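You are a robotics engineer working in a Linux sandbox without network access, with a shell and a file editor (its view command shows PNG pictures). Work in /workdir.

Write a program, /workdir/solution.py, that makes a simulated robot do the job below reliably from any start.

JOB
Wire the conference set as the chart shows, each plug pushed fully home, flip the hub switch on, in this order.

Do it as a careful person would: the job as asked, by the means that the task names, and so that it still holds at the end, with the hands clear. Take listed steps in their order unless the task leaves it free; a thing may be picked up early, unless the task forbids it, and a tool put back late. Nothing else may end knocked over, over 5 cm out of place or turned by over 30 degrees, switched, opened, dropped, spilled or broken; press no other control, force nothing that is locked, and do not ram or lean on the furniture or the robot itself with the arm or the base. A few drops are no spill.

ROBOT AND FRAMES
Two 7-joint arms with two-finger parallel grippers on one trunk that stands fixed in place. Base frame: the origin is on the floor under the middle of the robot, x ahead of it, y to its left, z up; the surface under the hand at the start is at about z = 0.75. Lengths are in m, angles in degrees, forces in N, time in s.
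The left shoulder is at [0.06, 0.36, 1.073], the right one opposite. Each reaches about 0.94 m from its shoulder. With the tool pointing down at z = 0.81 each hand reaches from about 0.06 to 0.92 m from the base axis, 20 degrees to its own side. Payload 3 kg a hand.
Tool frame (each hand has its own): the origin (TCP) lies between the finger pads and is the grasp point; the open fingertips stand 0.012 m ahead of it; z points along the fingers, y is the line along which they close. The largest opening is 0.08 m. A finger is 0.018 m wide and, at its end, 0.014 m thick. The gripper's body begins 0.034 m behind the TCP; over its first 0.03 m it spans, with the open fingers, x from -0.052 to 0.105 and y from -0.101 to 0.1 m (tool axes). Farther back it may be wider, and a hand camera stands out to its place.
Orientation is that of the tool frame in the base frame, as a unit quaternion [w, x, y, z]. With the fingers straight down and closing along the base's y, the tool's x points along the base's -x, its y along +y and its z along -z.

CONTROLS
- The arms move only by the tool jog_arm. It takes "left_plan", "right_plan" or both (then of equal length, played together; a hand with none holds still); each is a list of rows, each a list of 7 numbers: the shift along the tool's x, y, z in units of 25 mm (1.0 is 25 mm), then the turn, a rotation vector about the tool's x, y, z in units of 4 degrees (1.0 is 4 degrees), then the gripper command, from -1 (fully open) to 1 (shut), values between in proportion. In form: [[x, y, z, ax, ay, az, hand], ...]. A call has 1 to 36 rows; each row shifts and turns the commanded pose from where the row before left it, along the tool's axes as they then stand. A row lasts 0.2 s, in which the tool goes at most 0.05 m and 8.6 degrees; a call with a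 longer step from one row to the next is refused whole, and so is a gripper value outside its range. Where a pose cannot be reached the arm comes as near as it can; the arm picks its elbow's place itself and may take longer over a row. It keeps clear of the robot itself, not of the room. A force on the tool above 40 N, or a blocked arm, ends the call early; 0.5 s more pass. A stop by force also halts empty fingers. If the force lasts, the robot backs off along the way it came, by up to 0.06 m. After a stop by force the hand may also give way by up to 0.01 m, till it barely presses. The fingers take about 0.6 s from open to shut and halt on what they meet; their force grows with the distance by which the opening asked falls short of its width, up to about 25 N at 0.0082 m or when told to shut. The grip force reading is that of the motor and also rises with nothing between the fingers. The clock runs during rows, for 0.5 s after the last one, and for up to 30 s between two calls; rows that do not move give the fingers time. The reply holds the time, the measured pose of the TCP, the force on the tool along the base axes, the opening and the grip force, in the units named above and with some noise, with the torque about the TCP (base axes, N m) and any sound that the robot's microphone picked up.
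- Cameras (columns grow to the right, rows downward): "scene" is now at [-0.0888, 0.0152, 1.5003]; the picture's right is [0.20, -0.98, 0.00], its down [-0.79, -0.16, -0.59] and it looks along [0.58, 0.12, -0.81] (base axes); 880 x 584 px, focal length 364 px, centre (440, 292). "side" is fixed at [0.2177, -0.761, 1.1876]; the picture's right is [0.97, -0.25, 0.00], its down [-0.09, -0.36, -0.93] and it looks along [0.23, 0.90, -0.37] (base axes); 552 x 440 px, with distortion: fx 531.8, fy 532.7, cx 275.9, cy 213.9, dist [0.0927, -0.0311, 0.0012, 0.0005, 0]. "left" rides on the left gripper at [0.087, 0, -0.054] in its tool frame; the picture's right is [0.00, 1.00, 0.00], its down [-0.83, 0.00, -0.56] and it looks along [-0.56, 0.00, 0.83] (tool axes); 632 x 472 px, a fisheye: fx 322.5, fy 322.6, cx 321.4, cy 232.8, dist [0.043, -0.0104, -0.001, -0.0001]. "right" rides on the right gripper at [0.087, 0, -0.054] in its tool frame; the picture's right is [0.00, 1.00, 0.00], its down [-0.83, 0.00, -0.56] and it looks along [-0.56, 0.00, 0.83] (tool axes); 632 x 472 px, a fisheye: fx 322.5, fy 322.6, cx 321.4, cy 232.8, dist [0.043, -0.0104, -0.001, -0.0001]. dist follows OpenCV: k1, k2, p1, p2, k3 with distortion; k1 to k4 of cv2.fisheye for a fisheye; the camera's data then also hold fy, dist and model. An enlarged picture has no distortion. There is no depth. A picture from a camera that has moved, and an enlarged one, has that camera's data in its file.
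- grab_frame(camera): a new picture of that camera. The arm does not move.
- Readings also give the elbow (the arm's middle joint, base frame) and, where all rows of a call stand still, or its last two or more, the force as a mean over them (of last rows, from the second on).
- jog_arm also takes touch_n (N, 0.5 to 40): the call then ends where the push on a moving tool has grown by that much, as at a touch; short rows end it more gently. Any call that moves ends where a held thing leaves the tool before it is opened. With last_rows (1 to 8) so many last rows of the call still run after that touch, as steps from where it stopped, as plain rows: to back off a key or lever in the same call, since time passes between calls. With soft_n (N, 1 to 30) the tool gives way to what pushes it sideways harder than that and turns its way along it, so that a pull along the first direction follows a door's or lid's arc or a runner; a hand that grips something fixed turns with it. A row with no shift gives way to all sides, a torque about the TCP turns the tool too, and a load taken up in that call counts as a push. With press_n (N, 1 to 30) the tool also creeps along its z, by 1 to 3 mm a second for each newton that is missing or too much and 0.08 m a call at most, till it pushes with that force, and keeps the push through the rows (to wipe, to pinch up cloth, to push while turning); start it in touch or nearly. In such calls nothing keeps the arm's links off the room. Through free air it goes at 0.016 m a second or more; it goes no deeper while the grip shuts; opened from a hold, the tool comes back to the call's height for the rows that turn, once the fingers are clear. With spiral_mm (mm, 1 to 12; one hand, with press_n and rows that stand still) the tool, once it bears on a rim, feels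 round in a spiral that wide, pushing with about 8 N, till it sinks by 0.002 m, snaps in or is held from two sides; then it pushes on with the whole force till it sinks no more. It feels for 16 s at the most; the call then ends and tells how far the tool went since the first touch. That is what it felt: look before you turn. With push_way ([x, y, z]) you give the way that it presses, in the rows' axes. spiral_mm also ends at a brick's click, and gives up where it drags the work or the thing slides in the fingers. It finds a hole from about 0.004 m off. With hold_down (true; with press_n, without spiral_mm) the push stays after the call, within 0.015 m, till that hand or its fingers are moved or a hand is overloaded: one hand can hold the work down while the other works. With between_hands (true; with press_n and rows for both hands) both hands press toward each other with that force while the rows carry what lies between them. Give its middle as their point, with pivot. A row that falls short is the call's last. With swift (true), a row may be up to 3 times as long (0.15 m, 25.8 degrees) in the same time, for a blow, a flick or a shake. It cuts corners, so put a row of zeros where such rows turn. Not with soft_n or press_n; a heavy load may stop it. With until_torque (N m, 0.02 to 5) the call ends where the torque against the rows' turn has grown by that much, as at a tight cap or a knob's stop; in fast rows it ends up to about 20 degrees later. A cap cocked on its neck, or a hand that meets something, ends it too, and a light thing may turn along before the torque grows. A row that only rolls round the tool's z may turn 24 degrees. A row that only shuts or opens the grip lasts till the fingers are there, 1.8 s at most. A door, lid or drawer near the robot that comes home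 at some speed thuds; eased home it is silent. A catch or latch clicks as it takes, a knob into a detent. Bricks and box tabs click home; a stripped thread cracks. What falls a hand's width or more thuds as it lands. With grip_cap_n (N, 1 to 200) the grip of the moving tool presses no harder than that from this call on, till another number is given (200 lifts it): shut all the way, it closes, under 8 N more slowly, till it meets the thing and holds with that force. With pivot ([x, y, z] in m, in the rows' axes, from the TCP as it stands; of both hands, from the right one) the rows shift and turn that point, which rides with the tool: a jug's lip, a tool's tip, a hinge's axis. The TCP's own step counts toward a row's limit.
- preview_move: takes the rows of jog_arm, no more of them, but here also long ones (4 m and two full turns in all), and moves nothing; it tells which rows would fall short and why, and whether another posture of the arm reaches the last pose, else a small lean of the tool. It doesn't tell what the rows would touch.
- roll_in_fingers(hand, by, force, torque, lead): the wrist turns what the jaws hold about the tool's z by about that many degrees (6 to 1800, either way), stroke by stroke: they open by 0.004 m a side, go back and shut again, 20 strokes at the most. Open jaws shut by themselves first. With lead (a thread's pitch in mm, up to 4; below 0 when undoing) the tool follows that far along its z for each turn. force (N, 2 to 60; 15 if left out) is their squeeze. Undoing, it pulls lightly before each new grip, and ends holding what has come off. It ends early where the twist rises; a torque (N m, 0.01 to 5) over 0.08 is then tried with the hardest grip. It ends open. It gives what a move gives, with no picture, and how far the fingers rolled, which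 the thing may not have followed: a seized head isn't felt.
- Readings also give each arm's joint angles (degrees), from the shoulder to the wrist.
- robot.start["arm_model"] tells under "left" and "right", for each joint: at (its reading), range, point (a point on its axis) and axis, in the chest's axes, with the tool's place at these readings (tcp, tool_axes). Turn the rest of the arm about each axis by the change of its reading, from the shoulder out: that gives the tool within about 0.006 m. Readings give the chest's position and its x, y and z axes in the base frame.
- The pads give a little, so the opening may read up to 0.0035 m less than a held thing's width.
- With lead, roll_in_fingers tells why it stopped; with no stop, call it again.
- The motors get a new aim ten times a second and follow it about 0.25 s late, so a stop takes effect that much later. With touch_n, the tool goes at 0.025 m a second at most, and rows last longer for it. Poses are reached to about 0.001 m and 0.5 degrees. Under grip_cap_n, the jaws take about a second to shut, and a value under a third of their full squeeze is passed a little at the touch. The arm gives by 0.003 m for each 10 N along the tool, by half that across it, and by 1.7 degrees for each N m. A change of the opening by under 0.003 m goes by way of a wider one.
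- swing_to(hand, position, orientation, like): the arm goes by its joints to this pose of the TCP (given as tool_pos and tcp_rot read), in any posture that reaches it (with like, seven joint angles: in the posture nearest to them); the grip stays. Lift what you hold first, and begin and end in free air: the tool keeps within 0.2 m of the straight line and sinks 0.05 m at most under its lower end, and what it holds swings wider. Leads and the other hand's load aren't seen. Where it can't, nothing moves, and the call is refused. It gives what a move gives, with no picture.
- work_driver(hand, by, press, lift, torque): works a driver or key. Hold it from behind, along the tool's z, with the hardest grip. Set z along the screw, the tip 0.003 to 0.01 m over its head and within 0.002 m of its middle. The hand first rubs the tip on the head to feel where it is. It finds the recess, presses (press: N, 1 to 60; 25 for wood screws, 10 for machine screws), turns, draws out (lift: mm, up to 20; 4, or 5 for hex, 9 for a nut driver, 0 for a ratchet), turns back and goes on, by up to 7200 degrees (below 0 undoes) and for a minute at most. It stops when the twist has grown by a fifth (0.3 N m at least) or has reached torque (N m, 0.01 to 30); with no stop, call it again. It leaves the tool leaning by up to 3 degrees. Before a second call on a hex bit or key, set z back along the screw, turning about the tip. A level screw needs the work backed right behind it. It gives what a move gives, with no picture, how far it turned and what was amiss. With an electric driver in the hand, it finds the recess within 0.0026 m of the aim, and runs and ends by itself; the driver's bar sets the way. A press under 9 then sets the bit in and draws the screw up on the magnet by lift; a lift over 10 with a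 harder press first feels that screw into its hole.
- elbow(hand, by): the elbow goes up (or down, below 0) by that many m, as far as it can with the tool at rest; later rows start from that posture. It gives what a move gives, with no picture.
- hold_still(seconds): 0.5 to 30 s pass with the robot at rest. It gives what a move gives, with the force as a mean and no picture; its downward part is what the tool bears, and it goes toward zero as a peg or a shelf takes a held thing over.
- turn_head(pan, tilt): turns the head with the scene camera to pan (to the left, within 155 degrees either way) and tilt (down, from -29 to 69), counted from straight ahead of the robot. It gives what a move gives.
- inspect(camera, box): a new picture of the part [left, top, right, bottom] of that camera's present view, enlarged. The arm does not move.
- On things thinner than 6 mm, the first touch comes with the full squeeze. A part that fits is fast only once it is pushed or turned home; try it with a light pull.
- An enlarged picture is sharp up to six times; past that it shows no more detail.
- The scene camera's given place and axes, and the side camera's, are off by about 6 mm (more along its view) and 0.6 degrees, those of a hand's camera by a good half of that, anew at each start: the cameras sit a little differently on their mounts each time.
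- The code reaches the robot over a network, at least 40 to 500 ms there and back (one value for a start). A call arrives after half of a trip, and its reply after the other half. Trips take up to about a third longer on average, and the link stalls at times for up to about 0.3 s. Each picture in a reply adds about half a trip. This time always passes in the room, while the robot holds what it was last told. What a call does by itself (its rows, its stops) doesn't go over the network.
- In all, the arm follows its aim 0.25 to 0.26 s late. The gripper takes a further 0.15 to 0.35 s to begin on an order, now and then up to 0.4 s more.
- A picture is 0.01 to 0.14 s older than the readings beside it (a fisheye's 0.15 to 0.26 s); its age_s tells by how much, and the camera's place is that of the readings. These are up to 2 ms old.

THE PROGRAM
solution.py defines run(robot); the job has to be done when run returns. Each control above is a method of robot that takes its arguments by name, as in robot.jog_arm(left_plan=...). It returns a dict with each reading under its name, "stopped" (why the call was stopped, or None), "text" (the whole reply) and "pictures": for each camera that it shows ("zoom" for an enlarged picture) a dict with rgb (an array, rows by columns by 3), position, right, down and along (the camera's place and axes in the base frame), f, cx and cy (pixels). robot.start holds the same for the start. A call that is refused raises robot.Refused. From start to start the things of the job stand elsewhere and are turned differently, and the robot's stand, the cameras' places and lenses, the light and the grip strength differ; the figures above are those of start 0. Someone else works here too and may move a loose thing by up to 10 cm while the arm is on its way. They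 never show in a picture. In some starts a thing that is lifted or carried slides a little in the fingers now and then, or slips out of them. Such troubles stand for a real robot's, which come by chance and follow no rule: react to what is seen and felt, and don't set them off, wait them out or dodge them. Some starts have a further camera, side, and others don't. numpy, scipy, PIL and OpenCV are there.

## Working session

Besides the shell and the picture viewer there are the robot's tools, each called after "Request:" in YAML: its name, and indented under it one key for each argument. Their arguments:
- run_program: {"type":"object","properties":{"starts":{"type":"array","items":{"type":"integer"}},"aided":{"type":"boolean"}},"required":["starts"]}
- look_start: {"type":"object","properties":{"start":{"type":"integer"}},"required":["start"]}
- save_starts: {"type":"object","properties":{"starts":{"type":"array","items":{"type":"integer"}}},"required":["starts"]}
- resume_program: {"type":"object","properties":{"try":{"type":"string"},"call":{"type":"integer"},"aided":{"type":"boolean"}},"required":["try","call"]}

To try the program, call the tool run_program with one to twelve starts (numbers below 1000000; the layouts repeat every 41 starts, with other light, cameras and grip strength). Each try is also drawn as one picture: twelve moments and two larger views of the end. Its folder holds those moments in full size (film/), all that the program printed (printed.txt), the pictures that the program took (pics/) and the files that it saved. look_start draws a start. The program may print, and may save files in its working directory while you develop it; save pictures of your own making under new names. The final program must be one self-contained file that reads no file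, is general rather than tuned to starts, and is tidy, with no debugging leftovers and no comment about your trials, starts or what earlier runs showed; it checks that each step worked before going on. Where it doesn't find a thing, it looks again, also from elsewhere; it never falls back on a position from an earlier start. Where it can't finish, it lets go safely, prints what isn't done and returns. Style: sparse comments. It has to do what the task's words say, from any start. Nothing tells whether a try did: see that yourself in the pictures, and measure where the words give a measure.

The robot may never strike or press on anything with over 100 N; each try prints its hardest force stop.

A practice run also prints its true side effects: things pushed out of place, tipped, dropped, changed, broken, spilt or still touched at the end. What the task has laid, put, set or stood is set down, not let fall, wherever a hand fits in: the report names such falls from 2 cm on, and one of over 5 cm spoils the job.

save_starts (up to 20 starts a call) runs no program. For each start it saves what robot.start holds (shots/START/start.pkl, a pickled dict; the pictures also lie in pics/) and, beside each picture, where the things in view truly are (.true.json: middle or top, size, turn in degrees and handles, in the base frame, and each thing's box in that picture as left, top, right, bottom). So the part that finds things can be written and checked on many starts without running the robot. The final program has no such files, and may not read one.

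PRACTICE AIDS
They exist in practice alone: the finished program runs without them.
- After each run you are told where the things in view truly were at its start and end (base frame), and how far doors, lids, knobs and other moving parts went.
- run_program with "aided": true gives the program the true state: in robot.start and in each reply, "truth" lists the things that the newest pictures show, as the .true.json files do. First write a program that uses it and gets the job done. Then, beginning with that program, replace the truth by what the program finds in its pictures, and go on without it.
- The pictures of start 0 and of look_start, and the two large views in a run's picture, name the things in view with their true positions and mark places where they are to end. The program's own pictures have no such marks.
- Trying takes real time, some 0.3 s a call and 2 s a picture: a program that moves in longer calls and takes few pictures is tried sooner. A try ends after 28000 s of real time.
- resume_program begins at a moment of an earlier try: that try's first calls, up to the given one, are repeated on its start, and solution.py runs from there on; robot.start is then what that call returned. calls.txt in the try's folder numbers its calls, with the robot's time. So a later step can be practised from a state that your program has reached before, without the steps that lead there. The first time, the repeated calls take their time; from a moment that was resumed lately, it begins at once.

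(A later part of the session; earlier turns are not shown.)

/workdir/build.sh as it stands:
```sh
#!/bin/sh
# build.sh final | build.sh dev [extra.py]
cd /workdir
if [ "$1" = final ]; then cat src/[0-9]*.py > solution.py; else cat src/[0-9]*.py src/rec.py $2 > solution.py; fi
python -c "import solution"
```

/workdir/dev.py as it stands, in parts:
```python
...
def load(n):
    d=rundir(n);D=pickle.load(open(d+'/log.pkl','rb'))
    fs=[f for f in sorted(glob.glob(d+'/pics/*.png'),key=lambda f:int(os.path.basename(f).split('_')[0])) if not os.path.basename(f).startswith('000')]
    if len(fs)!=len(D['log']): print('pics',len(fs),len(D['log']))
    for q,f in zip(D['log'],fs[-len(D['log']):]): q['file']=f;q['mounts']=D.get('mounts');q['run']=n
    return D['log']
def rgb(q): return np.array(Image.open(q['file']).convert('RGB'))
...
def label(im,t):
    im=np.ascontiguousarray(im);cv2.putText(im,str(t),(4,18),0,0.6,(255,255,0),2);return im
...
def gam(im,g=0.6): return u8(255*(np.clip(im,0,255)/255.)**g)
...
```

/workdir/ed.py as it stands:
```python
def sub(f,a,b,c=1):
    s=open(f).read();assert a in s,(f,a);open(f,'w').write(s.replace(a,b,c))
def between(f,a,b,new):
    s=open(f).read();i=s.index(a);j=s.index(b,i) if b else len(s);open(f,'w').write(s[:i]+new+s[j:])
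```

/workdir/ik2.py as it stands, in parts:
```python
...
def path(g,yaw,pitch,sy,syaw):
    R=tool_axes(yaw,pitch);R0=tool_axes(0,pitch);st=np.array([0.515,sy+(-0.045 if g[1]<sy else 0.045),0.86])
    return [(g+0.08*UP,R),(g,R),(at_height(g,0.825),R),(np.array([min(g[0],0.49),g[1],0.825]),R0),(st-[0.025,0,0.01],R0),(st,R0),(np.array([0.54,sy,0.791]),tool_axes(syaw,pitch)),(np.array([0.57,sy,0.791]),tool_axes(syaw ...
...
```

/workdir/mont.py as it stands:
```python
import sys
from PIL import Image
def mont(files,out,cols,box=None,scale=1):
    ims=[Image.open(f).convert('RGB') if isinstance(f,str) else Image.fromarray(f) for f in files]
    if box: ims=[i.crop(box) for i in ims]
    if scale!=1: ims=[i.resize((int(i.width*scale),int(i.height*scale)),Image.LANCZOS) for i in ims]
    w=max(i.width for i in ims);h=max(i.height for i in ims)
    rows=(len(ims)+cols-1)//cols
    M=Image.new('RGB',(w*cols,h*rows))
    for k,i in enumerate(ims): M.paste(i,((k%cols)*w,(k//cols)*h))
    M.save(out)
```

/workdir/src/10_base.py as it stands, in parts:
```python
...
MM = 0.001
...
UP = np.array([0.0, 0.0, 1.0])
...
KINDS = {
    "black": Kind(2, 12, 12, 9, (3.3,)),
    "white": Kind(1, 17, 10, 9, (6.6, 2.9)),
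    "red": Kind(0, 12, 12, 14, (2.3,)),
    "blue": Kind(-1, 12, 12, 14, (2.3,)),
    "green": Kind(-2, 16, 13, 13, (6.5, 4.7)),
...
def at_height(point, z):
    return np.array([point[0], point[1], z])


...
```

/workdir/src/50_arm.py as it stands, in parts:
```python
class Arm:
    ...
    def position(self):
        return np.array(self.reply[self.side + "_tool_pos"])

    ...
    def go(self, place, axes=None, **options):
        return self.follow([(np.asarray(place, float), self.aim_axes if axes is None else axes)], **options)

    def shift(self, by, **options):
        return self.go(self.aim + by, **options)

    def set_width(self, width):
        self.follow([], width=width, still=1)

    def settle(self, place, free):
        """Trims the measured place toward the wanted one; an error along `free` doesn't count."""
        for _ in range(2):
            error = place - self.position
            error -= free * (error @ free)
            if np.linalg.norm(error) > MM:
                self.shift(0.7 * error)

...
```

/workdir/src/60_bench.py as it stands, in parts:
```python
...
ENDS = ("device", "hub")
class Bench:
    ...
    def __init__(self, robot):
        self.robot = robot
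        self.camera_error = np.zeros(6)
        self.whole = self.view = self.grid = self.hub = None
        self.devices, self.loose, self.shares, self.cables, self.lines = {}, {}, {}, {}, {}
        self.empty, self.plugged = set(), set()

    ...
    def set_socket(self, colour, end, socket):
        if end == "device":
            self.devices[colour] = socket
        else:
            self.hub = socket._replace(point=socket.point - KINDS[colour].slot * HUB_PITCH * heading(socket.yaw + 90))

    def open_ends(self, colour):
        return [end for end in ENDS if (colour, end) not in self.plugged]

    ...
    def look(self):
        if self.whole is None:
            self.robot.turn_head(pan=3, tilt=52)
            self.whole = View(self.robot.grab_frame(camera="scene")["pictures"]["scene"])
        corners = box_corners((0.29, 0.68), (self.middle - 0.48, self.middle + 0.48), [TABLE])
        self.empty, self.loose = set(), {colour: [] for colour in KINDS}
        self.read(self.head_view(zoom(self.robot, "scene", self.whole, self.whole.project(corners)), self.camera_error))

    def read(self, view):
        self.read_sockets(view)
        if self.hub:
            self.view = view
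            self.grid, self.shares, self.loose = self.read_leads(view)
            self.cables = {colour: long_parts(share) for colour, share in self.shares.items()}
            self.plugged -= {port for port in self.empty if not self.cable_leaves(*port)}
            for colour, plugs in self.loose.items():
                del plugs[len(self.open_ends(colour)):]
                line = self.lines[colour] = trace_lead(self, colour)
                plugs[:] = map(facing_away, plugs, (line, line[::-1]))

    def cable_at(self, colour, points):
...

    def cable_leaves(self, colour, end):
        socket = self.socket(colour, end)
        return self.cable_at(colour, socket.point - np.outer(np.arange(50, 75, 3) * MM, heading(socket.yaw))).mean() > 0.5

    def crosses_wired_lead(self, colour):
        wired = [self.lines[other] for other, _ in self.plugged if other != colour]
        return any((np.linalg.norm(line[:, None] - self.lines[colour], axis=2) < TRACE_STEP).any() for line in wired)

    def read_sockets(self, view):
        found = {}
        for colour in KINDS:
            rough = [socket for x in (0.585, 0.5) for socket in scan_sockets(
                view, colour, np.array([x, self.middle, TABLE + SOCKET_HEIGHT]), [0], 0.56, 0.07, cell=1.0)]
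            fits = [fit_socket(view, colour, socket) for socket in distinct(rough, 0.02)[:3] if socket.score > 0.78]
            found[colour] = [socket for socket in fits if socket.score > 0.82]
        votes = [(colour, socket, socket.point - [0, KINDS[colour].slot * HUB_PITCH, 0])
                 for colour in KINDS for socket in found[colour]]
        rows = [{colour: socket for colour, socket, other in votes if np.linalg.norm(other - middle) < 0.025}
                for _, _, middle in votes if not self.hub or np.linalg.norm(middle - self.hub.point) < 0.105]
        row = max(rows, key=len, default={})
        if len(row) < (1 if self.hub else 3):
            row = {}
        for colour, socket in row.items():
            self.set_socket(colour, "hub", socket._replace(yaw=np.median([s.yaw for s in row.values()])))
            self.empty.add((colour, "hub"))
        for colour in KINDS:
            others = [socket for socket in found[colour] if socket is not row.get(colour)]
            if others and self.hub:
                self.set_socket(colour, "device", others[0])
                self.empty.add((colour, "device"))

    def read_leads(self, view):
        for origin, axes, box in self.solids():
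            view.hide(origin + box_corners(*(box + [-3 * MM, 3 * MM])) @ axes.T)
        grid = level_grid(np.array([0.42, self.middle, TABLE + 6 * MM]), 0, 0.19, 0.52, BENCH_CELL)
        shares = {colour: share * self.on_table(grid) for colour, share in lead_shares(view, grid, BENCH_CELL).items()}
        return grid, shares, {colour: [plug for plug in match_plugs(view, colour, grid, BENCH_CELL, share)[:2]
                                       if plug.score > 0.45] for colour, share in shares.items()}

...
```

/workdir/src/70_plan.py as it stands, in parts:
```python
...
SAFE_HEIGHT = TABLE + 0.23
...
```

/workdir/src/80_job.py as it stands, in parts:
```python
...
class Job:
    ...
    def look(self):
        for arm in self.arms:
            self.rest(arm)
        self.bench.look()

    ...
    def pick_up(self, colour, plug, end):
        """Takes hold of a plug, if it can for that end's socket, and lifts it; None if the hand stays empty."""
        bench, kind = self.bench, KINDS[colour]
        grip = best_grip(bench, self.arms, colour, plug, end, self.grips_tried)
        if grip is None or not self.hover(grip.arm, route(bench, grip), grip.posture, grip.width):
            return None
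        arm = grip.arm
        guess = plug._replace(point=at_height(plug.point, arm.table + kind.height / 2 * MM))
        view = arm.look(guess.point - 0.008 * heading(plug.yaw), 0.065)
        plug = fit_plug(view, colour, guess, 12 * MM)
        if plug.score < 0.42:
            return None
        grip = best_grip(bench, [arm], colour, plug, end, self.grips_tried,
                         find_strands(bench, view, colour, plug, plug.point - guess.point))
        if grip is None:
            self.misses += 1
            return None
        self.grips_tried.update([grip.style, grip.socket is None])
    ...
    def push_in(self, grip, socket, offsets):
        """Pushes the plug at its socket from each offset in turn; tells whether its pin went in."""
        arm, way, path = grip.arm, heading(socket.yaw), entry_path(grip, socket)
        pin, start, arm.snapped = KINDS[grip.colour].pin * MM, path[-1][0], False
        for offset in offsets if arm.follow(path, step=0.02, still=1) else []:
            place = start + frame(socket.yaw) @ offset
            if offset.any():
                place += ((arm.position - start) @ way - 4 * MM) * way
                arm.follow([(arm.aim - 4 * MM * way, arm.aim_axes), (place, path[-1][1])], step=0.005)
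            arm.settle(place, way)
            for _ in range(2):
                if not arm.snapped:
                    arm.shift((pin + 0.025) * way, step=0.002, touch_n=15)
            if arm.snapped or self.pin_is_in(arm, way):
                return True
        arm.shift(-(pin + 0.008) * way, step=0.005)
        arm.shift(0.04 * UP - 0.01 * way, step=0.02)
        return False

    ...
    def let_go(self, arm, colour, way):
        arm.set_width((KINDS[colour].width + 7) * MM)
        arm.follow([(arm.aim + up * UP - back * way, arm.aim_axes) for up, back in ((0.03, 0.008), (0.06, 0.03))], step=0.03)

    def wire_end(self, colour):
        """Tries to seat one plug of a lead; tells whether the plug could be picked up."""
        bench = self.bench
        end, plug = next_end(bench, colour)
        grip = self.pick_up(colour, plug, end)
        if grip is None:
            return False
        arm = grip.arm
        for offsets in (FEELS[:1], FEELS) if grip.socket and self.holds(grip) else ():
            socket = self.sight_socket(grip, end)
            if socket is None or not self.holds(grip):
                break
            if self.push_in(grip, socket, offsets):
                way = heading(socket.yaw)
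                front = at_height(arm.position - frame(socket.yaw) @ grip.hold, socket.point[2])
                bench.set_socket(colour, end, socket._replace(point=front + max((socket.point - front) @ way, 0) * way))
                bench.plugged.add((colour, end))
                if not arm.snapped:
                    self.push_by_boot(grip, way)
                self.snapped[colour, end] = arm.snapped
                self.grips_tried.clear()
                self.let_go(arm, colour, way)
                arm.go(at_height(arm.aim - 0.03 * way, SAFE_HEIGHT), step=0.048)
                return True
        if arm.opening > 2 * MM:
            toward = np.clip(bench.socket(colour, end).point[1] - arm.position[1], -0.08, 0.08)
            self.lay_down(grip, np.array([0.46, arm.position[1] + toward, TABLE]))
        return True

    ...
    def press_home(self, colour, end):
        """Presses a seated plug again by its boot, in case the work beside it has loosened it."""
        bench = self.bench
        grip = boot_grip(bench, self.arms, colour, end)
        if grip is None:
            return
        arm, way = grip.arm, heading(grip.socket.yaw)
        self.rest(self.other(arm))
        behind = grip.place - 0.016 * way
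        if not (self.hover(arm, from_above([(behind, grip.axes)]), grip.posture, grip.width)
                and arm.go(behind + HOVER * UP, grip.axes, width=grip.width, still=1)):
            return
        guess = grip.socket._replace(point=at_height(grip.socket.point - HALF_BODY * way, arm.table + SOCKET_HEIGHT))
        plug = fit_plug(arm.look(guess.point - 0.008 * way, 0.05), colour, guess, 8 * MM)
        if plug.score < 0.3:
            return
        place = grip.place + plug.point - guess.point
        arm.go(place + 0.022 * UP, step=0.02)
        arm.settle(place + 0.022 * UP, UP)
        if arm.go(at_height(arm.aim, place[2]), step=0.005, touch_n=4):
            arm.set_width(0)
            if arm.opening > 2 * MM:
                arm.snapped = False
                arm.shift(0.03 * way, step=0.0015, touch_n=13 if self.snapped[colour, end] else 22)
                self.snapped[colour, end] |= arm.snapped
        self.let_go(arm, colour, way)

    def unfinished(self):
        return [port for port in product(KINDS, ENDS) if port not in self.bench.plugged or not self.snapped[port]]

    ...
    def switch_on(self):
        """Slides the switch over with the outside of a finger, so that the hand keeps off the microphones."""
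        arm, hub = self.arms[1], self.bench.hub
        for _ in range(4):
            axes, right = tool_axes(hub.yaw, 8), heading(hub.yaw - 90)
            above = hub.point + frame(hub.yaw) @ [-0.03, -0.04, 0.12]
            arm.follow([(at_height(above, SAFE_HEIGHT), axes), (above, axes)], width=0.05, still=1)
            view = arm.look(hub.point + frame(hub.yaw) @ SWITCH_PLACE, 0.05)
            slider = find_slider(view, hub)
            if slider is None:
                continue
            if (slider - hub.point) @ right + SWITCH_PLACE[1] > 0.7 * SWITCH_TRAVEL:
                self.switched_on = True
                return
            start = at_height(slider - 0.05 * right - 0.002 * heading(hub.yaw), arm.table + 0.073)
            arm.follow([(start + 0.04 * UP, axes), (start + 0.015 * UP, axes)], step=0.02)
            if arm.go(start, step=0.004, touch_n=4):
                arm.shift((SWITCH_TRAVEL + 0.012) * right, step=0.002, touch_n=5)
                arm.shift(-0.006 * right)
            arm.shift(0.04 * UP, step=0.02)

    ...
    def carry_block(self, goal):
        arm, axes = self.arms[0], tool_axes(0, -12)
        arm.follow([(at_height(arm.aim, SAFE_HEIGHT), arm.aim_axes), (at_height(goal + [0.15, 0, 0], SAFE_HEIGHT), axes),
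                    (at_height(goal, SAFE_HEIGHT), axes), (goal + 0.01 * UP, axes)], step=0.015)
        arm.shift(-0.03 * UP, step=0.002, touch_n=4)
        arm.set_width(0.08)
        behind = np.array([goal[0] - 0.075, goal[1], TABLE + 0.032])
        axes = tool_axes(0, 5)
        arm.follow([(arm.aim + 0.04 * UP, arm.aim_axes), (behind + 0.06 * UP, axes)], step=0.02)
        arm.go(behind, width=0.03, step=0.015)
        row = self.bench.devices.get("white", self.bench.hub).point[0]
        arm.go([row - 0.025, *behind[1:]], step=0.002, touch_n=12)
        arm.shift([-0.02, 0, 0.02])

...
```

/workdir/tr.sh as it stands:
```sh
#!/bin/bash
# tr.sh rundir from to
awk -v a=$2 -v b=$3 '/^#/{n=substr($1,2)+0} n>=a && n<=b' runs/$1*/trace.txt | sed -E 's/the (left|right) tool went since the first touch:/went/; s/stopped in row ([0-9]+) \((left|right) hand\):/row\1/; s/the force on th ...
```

Request:
run_program:
  starts: [41]
  aided: true

```text
start 41: the program ran to its end; ended at 334 s after 194 calls; force stops 1, the hardest at 40 N; side effects: none; picture: runs/017_start41/film.png
truly, at the start (base frame, m): black lead middle [0.341, 0.447, 0.752]; black plug middle [0.475, 0.407, 0.756], turned -121.0 degrees; black plug middle [0.438, 0.345, 0.756], turned -121.0 degrees; white lead middle [0.318, 0.041, 0.752]; white plug middle [0.44, 0.12, 0.755], turned -71.0 degrees; white plug middle [0.458, 0.026, 0.755], turned -82.0 degrees; red lead middle [0.39, 0.137, 0.753]; red plug middle [0.529, 0.139, 0.756], turned -99.0 degrees; red plug middle [0.517, 0.068, 0.756], turned -103.0 degrees; blue lead middle [0.372, 0.284, 0.752]; blue plug middle [0.509, 0.321, 0.756], turned -90.0 degrees; blue plug middle [0.509, 0.248, 0.756],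 turned -90.0 degrees; green lead middle [0.328, -0.248, 0.752]; green plug middle [0.436, -0.156, 0.756], turned -64.0 degrees; green plug middle [0.467, -0.221, 0.756], turned -64.0 degrees; hub switch middle [0.614, 0.053, 0.814], slid to 0.0 (shut 0.0, open 0.012)
truly, at the end (base frame, m): black lead middle [0.437, 0.308, 0.767]; black plug middle [0.539, 0.467, 0.782], turned -68.0 degrees; black plug middle [0.573, 0.186, 0.782], turned -93.0 degrees; white lead middle [0.318, 0.041, 0.752]; white plug middle [0.44, 0.12, 0.755], turned -71.0 degrees; white plug middle [0.458, 0.026, 0.755], turned -82.0 degrees; red lead middle [0.443, 0.205, 0.764]; red plug middle [0.581, 0.29, 0.782], turned -89.0 degrees; red plug middle [0.57, 0.11, 0.782], turned -94.0 degrees; blue lead middle [0.372, 0.284, 0.752]; blue plug middle [0.509, 0.321, 0.756], turned -90.0 degrees; blue plug middle [0.509, 0.248, 0.756], turned -90.0 degrees; green lead middle [0.328, -0.248, 0.752]; green plug middle [0.436, -0.156, 0.756], turned -64.0 degrees; green plug middle [0.467, -0.221, 0.756], turned -64.0 degrees; hub switch middle [0.616, 0.053, 0.814], slid to 0.0 (shut 0.0, open 0.012)
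truly, parts that move: hub switch slides from 0 (shut) to 12 (open) mm: 0 at the start, 0 to 0 on the way, 0 at the end
[STOP 16 set_fingers  limit at 40 ] 19:red in | 36:red in | fetch_block 79:bla .in | push_by_boot 104:bla in | 125:pull-bla-FAIL 140:pull-bla-FAIL 154:pull-bla-FAIL 168:pull-bla-FAIL 180:pull-bla-FAIL 194:pull-bla-FAIL ABORT
clock 333.4 calls 194
```

```bash
cd /workdir; ./tr.sh 017 12 20; ./tr.sh 017 58 125 | grep -v "rest\|hover"; python - <<'E'
exec(open('/workdir/dev.py').read())
L=[q for q in load(17) if 60<q['n']<130]
mont([label(cv2.resize(gam(rgb(q)),(500,340),interpolation=cv2.INTER_AREA),q['n']) for q in L],'v/a.png',3)
E
```

```text
#12 17.5 l hover [518.6 140.6 979.9] F [0.2, 0.4, 0.0] w 0.0303 [ 27 -3 -2 139 -4 36 21] e333 [ 31 -3 -5 139 -5 36 21]
#13 18.9 l hover [519.5 141.7 845.1] F [0.2, 0.0, 0.3] w 0.0191 [ 27 15 -2 141 -6 16 23] e288 
 > fit_plug red S([526.6 139.4] -10.0 0.86)
 > best_grip red device Grip(l [519. 141.] yaw -10 p8 roll 0 style (False, 8, 0) hold [-22. 0. 7.3])
#15 21.4 l set_fingers [518.5 141.6 779.6] F [-1.0, -0.2, 0.0] w 0.0191 
#16 24.2 l set_fingers [518.6 140. 763.5] F [-0.2, -0.1, 0.4] w 0.0191 row11 LIMIT 40 N 
#17 25.1 l set_fingers [518.3 140.2 764.6] F [-0.9, 0.3, -0.5] w 0.0191 
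#18 26.2 l pick_up [518.2 140.2 764.5] F [-0.1, -0.2, -0.6] w 0.011 
#19 28.0 l pick_up [489.7 140. 825.8] F [-0.1, 0.2, -0.9] w 0.011 
 > pick_up red device Grip(l [518. 140.] yaw -10 p8 roll 0 style (False, 8, 0) hold [-22. 0. 8.3])
#20 30.3 l sight_socket [529.4 244.9 867.5] F [-0.8, 0.4, -0.3] w 0.011 [ 23 9 -9 146 -2 17 16] e321 
 > find_socket red S([592.7 289. ] 1.3 0.99)
#58 100.8 l fetch_block [754. 462.8 799.3] F [-0.5, -0.7, -0.5] w 0.0801 
#59 102.4 l fetch_block [754.1 462.7 799.6] F [-0.4, 0.0, -0.2] w 0.0749 
#60 110.2 l carry_block [551.7 498.1 861.4] F [0.5, 0.9, -7.0] w 0.0749 
#61 111.5 l carry_block [551.3 499.8 816.9] F [0.2, 0.2, -7.1] w 0.0749 
#62 114.3 l carry_block [551.6 498.6 799.9] F [0.7, 1.4, -5.8] w 0.0748 touch
#63 115.6 l carry_block [551.7 498.6 800. ] F [-0.3, 0.5, 0.8] w 0.0801 
#64 117.6 l carry_block [473.6 497.2 841.1] F [-0.1, 0.3, -0.2] w 0.0801 
#65 119.3 l carry_block [475. 497.6 780.8] F [-0.1, 0.4, -0.1] w 0.0302 
#66 123.0 l carry_block [499.5 498.7 780.6] F [-0.4, 0.3, -0.1] w 0.0302 touch
#67 123.9 l carry_block [480. 499.1 801. ] F [0.7, 0.5, 0.0] w 0.0302 
#68 125.7 l fetch_block [480. 498.9 800.9] F [-0.5, 0.2, -0.3] w 0.08 
 > fetch_block None
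#69 127.2 l rise [476.6 497.6 979.9] F [0.3, 0.4, 0.2] w 0.08 
 > bench 71 plugged 2 empty 8 [2, 2, 0, 2, 2]
 > best_grip black device Grip(l [462. 415.] yaw -20 p25 roll 0 style (False, 25, 10) hold [-30. 0. 8.5])
 > fit_plug black S([475.4 407.8] -31.5 0.74)
 > best_grip black device Grip(l [462. 416.] yaw -22 p25 roll 0 style (False, 25, 10) hold [-30. 0. 8.5])
#75 138.9 l set_fingers [463. 415.9 782. ] F [-0.4, 1.4, 1.1] w 0.0226 
#76 139.8 l set_fingers [462. 415.8 781.8] F [0.4, -0.2, -0.6] w 0.0226 
#77 142.0 l set_fingers [461.1 417. 765.6] F [-0.1, -0.2, 0.4] w 0.0226 
#78 143.3 l pick_up [461.2 417. 765.6] F [-0.1, 0.4, 0.1] w 0.0109 
#79 145.4 l pick_up [461. 417.3 825. ] F [0.9, 0.3, -0.7] w 0.0109 
 > pick_up black device Grip(l [461. 417.] yaw -22 p25 roll 0 style (False, 25, 10) hold [-30. 0. 9.4])
#80 147.3 l sight_socket [448.4 453.4 885.7] F [-0.6, 0.0, 0.3] w 0.0109 [ 8 -2 -10 156 97 0 -98] e365 
 > find_socket black S([511.4 497.8] 0.5 1.00)
#82 149.9 l push_in [467.7 499.3 791.2] F [-0.5, 0.6, -0.2] w 0.0109 
#83 150.8 l push_in [467.8 497.5 792.3] F [-0.6, -0.3, 0.0] w 0.0109 
#84 155.1 l push_in [500.2 496.5 791.3] F [-1.5, 0.8, -3.2] w 0.0109 
#85 159.3 l push_in [535.4 496.9 791.2] F [-3.1, -0.6, -2.1] w 0.0109 
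#86 161.6 l pin_is_in [533.9 496.5 795.9] F [1.0, 0.9, -4.3] w 0.0109 
#87 162.8 l pin_is_in [534.3 497.1 792.4] F [-3.5, -0.1, -1.2] w 0.0109 
 > pin_is_in True
 > push_in True
#88 164.1 l push_by_boot [535.5 497.4 792.5] F [0.3, -0.7, -0.1] w 0.0181 
#89 165.1 l push_by_boot [519.5 496.8 786.2] F [0.5, -1.3, 0.0] w 0.0181 
#90 166.4 l push_by_boot [519.6 496.8 786.3] F [0.1, -0.1, 0.4] w 0.0056 
#91 172.1 l push_by_boot [547.1 498. 785.6] F [-3.0, 2.1, 0.3] w 0.0053 heard: snap touch
 > push_by_boot None
#92 173.2 l let_go [548. 496.9 785.6] F [0.1, -0.7, 0.7] w 0.0194 
#93 174.6 l let_go [518.1 496.1 844.9] F [0.2, -0.2, -0.9] w 0.0194 
#94 176.8 l wire_end [485.1 497.9 979.9] F [0.9, -0.2, 0.6] w 0.0194 [-13 -16 -3 159 26 13 -40] e363 
 > bench 96 plugged 3 empty 8 [1, 2, 0, 2, 2]
 > best_grip black hub Grip(l [435. 348.] yaw -30 p0 roll 0 style (False, 0, 0) hold [-18. 0. 6.3])
 > fit_plug black S([437.5 346.1] -32.5 0.70)
 > best_grip black hub Grip(l [434. 348.] yaw -32 p0 roll 0 style (False, 0, 0) hold [-18. 0. 6.3])
#100 187.1 l set_fingers [433.3 347.2 779.4] F [0.7, -0.2, 1.0] w 0.0194 
#101 187.9 l set_fingers [434.4 348.6 779.5] F [0.2, 0.5, 0.0] w 0.0194 
#102 190.2 l set_fingers [434.7 348.2 764. ] F [0.0, -0.1, 0.7] w 0.0194 
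#103 191.4 l pick_up [434.7 348.2 764.1] F [-0.1, -0.2, 0.1] w 0.0112 
#104 193.9 l pick_up [435. 347.9 825.4] F [1.1, -0.5, 0.5] w 0.0112 
 > pick_up black hub Grip(l [435. 348.] yaw -32 p0 roll 0 style (False, 0, 0) hold [-18. 0. 7.9])
#105 196.4 l sight_socket [520.3 230.4 860.2] F [1.0, -0.5, 0.1] w 0.0112 [ 14 10 2 142 -1 28 16] e321 
 > find_socket black S([584.2 184.3] -2.1 0.99)
#107 198.7 l push_in [552.8 185.8 789.3] F [0.4, 0.5, -0.4] w 0.0112 
#108 201.7 l push_in [568.5 185.6 789.8] F [2.0, 0.8, -1.4] w 0.0112 heard: snap touch
 > push_in True
#109 203.3 l let_go [567.7 184.7 790.4] F [-0.6, 0.9, -0.2] w 0.019 
#110 204.8 l let_go [535.8 186.8 850.4] F [0.2, 0.0, 0.4] w 0.019 
#111 206.2 l wire_end [505.6 188.9 982.9] F [-0.8, 0.0, 0.3] w 0.019 [ 16 -5 5 139 1 46 18] e337 
 > bench 113 plugged 3 empty 8 [0, 2, 0, 2, 2]
 > best_tow black Tow(l [(483, 458, 763, 44), (462, 440, 790, 44), (450, 485, 895, 44), (420, 500, 895, 0), (420, 500, 860, 0), (380, 500, 768, 0)])
 > fit_cable black S([481.7 459.2] 43.8 0.99)
#117 215.0 l set_fingers [480.7 460.4 778.3] F [0.2, 1.1, 0.4] w 0.0141 
#118 215.8 l set_fingers [481.8 459.5 778.3] F [-0.8, 0.1, -0.1] w 0.0141 
#119 218.9 l set_fingers [482.3 457.7 762.5] F [0.6, -0.7, 0.6] w 0.014 touch
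#120 219.7 l set_fingers [483.4 457.8 763.3] F [0.5, -1.0, 0.3] w 0.0141 
#121 221.0 l pull_out [483.2 457.7 763.3] F [-0.4, -0.2, -0.6] w 0.0028 
#122 222.4 l pull_out [477.3 453.4 770.6] F [1.8, 0.6, -0.3] w 0.0028 touch
#123 223.7 l pull_out [472.6 453.4 770.7] F [-0.1, 0.3, -0.1] w 0.0028 touch
#124 225.0 l pull_out [472.8 453.4 770.5] F [0.1, -0.1, 0.8] w 0.0137 
#125 226.3 l pull_out [472.9 454.7 809.2] F [-0.3, -0.7, -0.6] w 0.0137 
 > pull_out black False
```

View /workdir/v/a.png

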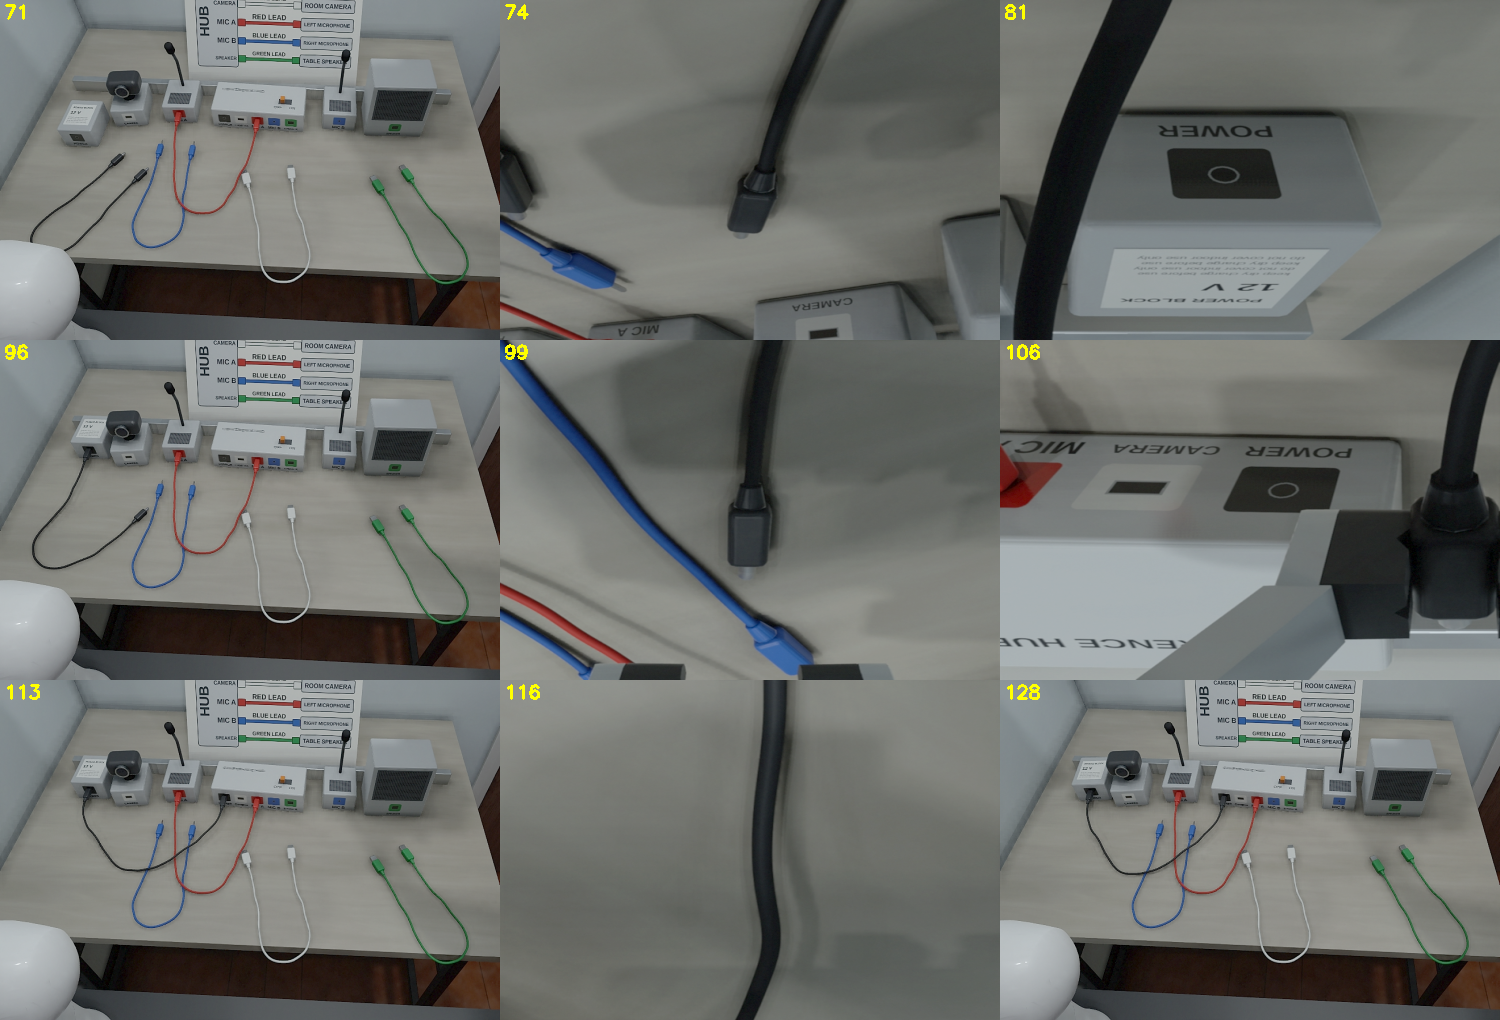

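```bash
cd /workdir && python - <<'E'
import sys;sys.path.insert(0,'/workdir')
from ed import *
f='src/60_bench.py'
between(f,'            self.plugged -= {port','                del plugs','''            for colour, plugs in self.loose.items():
                if sum(plug.score > 0.62 for plug in plugs) > len(self.open_ends(colour)):
                    self.plugged.discard(max(((colour, end) for end in ENDS if (colour, end) in self.empty.keys() & self.plugged),
                                             key=self.empty.get, default=None))
''')
between(f,'    def cable_leaves','    def crosses_wired','')
between(f,'        for colour, socket in row.items():','    def read_leads','''        yaw = np.median([socket.yaw for socket in row.values()] or 0)
        seen = {(colour, "hub"): socket._replace(yaw=yaw) for colour, socket in row.items()}
        for colour in KINDS if row or self.hub else ():
            if others := [socket for socket in found[colour] if socket is not row.get(colour)]:
                seen[colour, "device"] = others[0]
        self.empty = {port: socket.score for port, socket in seen.items()}
        for port, socket in seen.items():
            if port not in self.plugged:
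                self.set_socket(*port, socket)

''')
sub(f,'self.empty, self.plugged = set(), set()','self.empty, self.plugged = {}, set()')
sub(f,'''        self.empty, self.loose = set(), {colour: [] for colour in KINDS}
''','')
f='src/80_job.py'
sub(f,'''            for _ in range(2):
                if not arm.snapped:
                    arm.shift((pin + 0.025) * way, step=0.002, touch_n=15)
''','''            for _ in range(2):
                if not arm.snapped:
                    arm.shift((self.bench.rear + 0.02 - arm.position[0]) * way, step=0.002, touch_n=15)
''')
sub(f,'''        arm.go([row - 0.025, *behind[1:]], step=0.002, touch_n=12)
''','''        for _ in range(4):
            if arm.go([row - 0.025, *behind[1:]], step=0.002, touch_n=20):
                break
''')
between(f,'        if plug.score < 0.3:','    def unfinished','''        place = grip.place + (plug.point - guess.point) * (plug.score > 0.3)
        arm.go(place + 0.022 * UP, step=0.02)
        arm.settle(place + 0.022 * UP, UP)
        if arm.go(at_height(arm.aim, place[2]), step=0.005, touch_n=4):
            arm.set_width(0)
            if arm.opening > 2 * MM:
                arm.snapped = False
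                arm.shift((bench.rear - arm.position[0] - 0.02) * way, step=0.0015,
                          touch_n=13 if self.snapped[colour, end] else 22)
                self.snapped[colour, end] |= arm.snapped
            elif (colour, end) in bench.empty:
                bench.plugged.discard((colour, end))
        self.let_go(arm, colour, way)

''')
sub(f,'''                self.let_go(arm, colour, way)
                arm.go(''','''                self.let_go(arm, colour, way)
                if not arm.snapped:
                    self.look()
                    self.press_home(colour, end)
                arm.go(''')
E
grep -n "if not arm.snapped:" -B3 -A5 src/80_job.py | sed -n 20,50p; ./build.sh dev
```

```text
229-                    self.look()
230-                    self.press_home(colour, end)
231-                arm.go(at_height(arm.aim - 0.03 * way, SAFE_HEIGHT), step=0.048)
232-                return True
233-        if arm.opening > 2 * MM:
```

```bash
cd /workdir && python - <<'E'
import sys;sys.path.insert(0,'/workdir')
from ed import *
f='src/80_job.py'
sub(f,'''                if not arm.snapped:
                    self.look()
                    self.press_home(colour, end)
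                arm.go(at_height(arm.aim - 0.03 * way, SAFE_HEIGHT), step=0.048)
''','''                arm.go(at_height(arm.aim - 0.03 * way, SAFE_HEIGHT), step=0.048)
                if not arm.snapped:
                    self.look()
                    self.press_home(colour, end)
''')
sub(f,'colour, guess, 8 * MM)','colour, guess, 12 * MM)')
sub(f,'''        place = grip.place + (plug.point - guess.point) * (plug.score > 0.3)
''','''        moved = (plug.point - guess.point) * (plug.score > 0.3)
        bench.set_socket(colour, end, grip.socket._replace(point=grip.socket.point + moved))
        place = grip.place + moved
''')
sub(f,'''                arm.snapped = False
                arm.shift((bench.rear - arm.position[0] - 0.02) * way, step=0.0015,
                          touch_n=13 if self.snapped[colour, end] else 22)
''','''                travel, force = (0.012, 13) if self.snapped[colour, end] else (0.05, 22)
                arm.snapped = False
                arm.shift(travel * way, step=0.0015, touch_n=force)
''')
E
./build.sh dev
```

```text
(no output)
```

Request:
run_program:
  starts: [41]
  aided: true

```text
start 41: the program ran to its end; ended at 376 s after 198 calls; force stops 2, the hardest at 40 N; side effects: conf blue lead is still touched; picture: runs/018_start41/film.png
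truly, at the start (base frame, m): black lead middle [0.341, 0.447, 0.752]; black plug middle [0.475, 0.407, 0.756], turned -121.0 degrees; black plug middle [0.438, 0.345, 0.756], turned -121.0 degrees; white lead middle [0.318, 0.041, 0.752]; white plug middle [0.44, 0.12, 0.755], turned -71.0 degrees; white plug middle [0.458, 0.026, 0.755], turned -82.0 degrees; red lead middle [0.39, 0.137, 0.753]; red plug middle [0.529, 0.139, 0.756], turned -99.0 degrees; red plug middle [0.517, 0.068, 0.756], turned -103.0 degrees; blue lead middle [0.372, 0.284, 0.752]; blue plug middle [0.509, 0.321, 0.756], turned -90.0 degrees; blue plug middle [0.509, 0.248, 0.756], turned -90.0 degrees; green lead middle [0.328, -0.248, 0.752]; green plug middle [0.436, -0.156, 0.756], turned -64.0 degrees; green plug middle [0.467, -0.221, 0.756], turned -64.0 degrees; hub switch middle [0.614, 0.053, 0.814], slid to 0.0 (shut 0.0, open 0.012)
truly, at the end (base frame, m): black lead middle [0.464, 0.343, 0.764]; black plug middle [0.579, 0.499, 0.782], turned -89.0 degrees; black plug middle [0.574, 0.186, 0.782], turned -93.0 degrees; white lead middle [0.451, 0.277, 0.765]; white plug middle [0.576, 0.404, 0.782], turned -84.0 degrees; white plug middle [0.571, 0.148, 0.782], turned -93.0 degrees; red lead middle [0.444, 0.197, 0.762]; red plug middle [0.581, 0.29, 0.782], turned -89.0 degrees; red plug middle [0.572, 0.11, 0.782], turned -94.0 degrees; blue lead middle [0.182, 0.097, 0.746]; blue plug middle [0.311, 0.175, 0.756], turned -65.0 degrees; blue plug middle [0.305, 0.122, 0.756], turned -64.0 degrees; green lead middle [0.441, -0.082, 0.763]; green plug middle [0.567, 0.035, 0.782], turned -93.0 degrees; green plug middle [0.568, -0.202, 0.782], turned -89.0 degrees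; hub switch middle [0.617, 0.053, 0.814], slid to 0.0 (shut 0.0, open 0.012)
truly, parts that move: hub switch slides from 0 (shut) to 12 (open) mm: 0 at the start, 0 to 0 on the way, 0 at the end
18:red in | 37:red in | [STOP 67 carry_block  limit at 40 ] [STOP 68 carry_block he force on the tool passed its limit at 40 N] fetch_block 81:bla in | 97:bla in | 114:whi in | 131:whi in | 149:gre in | 165:gre in | REFUSED 174 swing_to it found no way there; nothing moved
[STOP 175 rest the arm was blocked (forearm on something out] REFUSED 177 swing_to it found no way there; nothing moved
[STOP 188 pull_out the held thing left the tool; the commanded p] 190:pull-blu-FAIL 193:pull-blu-FAIL 194:pull-blu-FAIL 195:pull-blu-FAIL 196:pull-blu-FAIL ABORT
clock 370.9 calls 196
```

```bash
cd /workdir; ./tr.sh 018 65 70;  ./tr.sh 018 173 196; grep -A2 "^#175" runs/018*/trace.txt | cut -c1-600; python - <<'E'
exec(open('/workdir/dev.py').read())
L=[q for q in load(18) if (100<q['n'] and q['cam']=='scene' and q['n']<194) or 174<q['n']<192]
F=sorted(glob.glob('runs/018*/film/*'));print(F)
mont([label(cv2.resize(gam(rgb(q)),(500,340),interpolation=cv2.INTER_AREA),q['n']) for q in L]+[cv2.resize(np.array(Image.open(f).convert('RGB')),(500,340),interpolation=cv2.INTER_AREA) for f in F[-4:-2]],'v/a.png',3)
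E
```

```text
#65 116.1 l carry_block [475.1 496.7 841.8] F [-0.3, 0.6, 0.2] w 0.0803 
#66 117.8 l carry_block [475.6 498.5 782.2] F [-0.2, 0.3, -0.3] w 0.0305 
#67 121.2 l carry_block [498. 498.8 781.7] F [-0.3, -0.6, 0.0] w 0.0305 row14 LIMIT 40 N 
#68 122.8 l carry_block [503. 498. 781.4] F [-0.4, -0.4, 0.9] w 0.0305 row5 LIMIT 40 N 
#69 128.4 l carry_block [550.9 498.6 782.1] F [-4.8, -0.7, 0.3] w 0.0305 
#70 129.2 l carry_block [532.5 498.9 802.9] F [-0.1, 0.4, -0.1] w 0.0305 
#173 321.9 l let_go [ 519.6 -202.1 850.3] F [-0.2, -0.8, 0.3] w 0.0229 
#174 323.2 l wire_end [ 490.8 -199.3 978.2] F [0.0, -0.4, -1.0] w 0.0229 [ 86 31 -35 101 -5 39 62] e140 
 > refused swing_to it found no way there; nothing moved
#175 327.6 l rest [ 459.8 243.6 1139. ] F [0.8, 0.9, 0.2] w 0.0229 [ 68 -42 -41 138 -33 71 43] e532 the left forearm leant on something, up to 42 N row14 the arm was blocked (forearm on something outs
 > bench 176 plugged 8 empty 4 [0, 0, 0, 2, 0]
 > best_tow blue Tow(r [(280, 291, 762, 80), (252, 296, 841, 80), (330, 165, 1068, 80), (480, -80, 1068, 90), (480, -80, 1032, 90), (310, -80, 768, 90)])
#177 331.6 l pull_out [ 609.6 244.1 1220.9] F [-0.6, -0.3, 0.4] w 0.0229 
 > refused swing_to it found no way there; nothing moved
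#178 335.8 r hover [285. 280.5 987. ] F [0.1, -0.6, -0.4] w 0.023 [ 40 33 38 92 -22 62 5] e-177 right hand out of reach, approached as far as the arm can: row 16 (row 16: the arm would meet the other 
#179 337.2 r hover [286. 280. 849.3] F [0.0, -1.0, 0.4] w 0.0142 [ 43 44 32 96 -29 49 9] e-143 
 > fit_cable blue S([279.8 290.5] -96.6 0.95)
#181 339.0 r set_fingers [286.6 279.8 785.1] F [0.2, -0.2, -0.4] w 0.0142 
#182 339.8 r set_fingers [282.9 287. 785.7] F [0.2, -0.5, 0.0] w 0.0142 
#183 340.7 r set_fingers [281. 290.4 785.6] F [0.4, -0.7, 0.6] w 0.0142 
#184 344.3 r set_fingers [280.3 290.1 764.2] F [-0.3, 0.3, 0.6] w 0.0142 
#185 345.6 r pull_out [280.3 290. 764.2] F [-0.7, 0.4, 0.3] w 0.003 
#186 353.5 r pull_out [283.7 242.8 921.1] F [-0.4, -0.1, 0.3] w 0.003 
#187 361.3 r pull_out [ 330.3 155.2 1069.4] F [-0.2, -0.4, 0.2] w 0.0021 
#188 362.4 r pull_out [ 330. 155.3 1069.4] F [-0.4, -0.3, 0.4] w 0.0003 row1 the held thing left the tool
#189 363.6 r pull_out [ 330.1 155.4 1069.4] F [0.3, -0.9, 0.2] w 0.0141 
#190 364.9 r pull_out [ 330.3 154.6 1108.1] F [0.5, 0.2, 0.5] w 0.0141 
 > pull_out blue False
#191 369.0 l rest [ 449.9 459.5 1219.9] F [1.1, -0.3, 0.4] w 0.0229 [ -4 -29 -8 125 -4 83 -11] e365 
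#192 370.9 r rest [ 449.9 -241.1 1220. ] F [0.8, 0.2, 1.0] w 0.0141 [ 1 -28 12 124 6 84 12] e-346 
 > bench 193 plugged 8 empty 4 [0, 0, 0, 2, 0]
 > best_tow blue None
 > pull_out blue False
 > bench 194 plugged 8 empty 4 [0, 0, 0, 2, 0]
 > best_tow blue None
 > pull_out blue False
 > bench 195 plugged 8 empty 4 [0, 0, 0, 2, 0]
 > best_tow blue None
 > pull_out blue False
 > bench 196 plugged 8 empty 4 [0, 0, 0, 2, 0]
 > best_tow blue None
 > pull_out blue False
#175 327.6 l rest [ 459.8  243.6 1139. ] F [0.8, 0.9, 0.2] w 0.0229 [ 68 -42 -41 138 -33  71  43] e532  the left forearm leant on something, up to 42 N stopped in row 14 (left hand): the arm was blocked (forearm on something outside); the commanded pose is now the measured one
   > bench 176 plugged 8 empty 4 [0, 0, 0, 2, 0]
   > best_tow blue Tow(r [(280, 291, 762, 80), (252, 296, 841, 80), (330, 165, 1068, 80), (480, -80, 1068, 90), (480, -80, 1032, 90), (310, -80, 768, 90)])
['runs/018_start41/film/00_0s.png', 'runs/018_start41/film/01_22s.png', 'runs/018_start41/film/02_39s.png', 'runs/018_start41/film/03_64s.png', 'runs/018_start41/film/04_86s.png', 'runs/018_start41/film/05_109s.png', 'runs/018_start41/film/06_140s.png', 'runs/018_start41/film/07_172s.png', 'runs/018_start41/film/08_215s.png', 'runs/018_start41/film/09_267s.png', 'runs/018_start41/film/10_315s.png', 'runs/018_start41/film/11_376s.png']
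```

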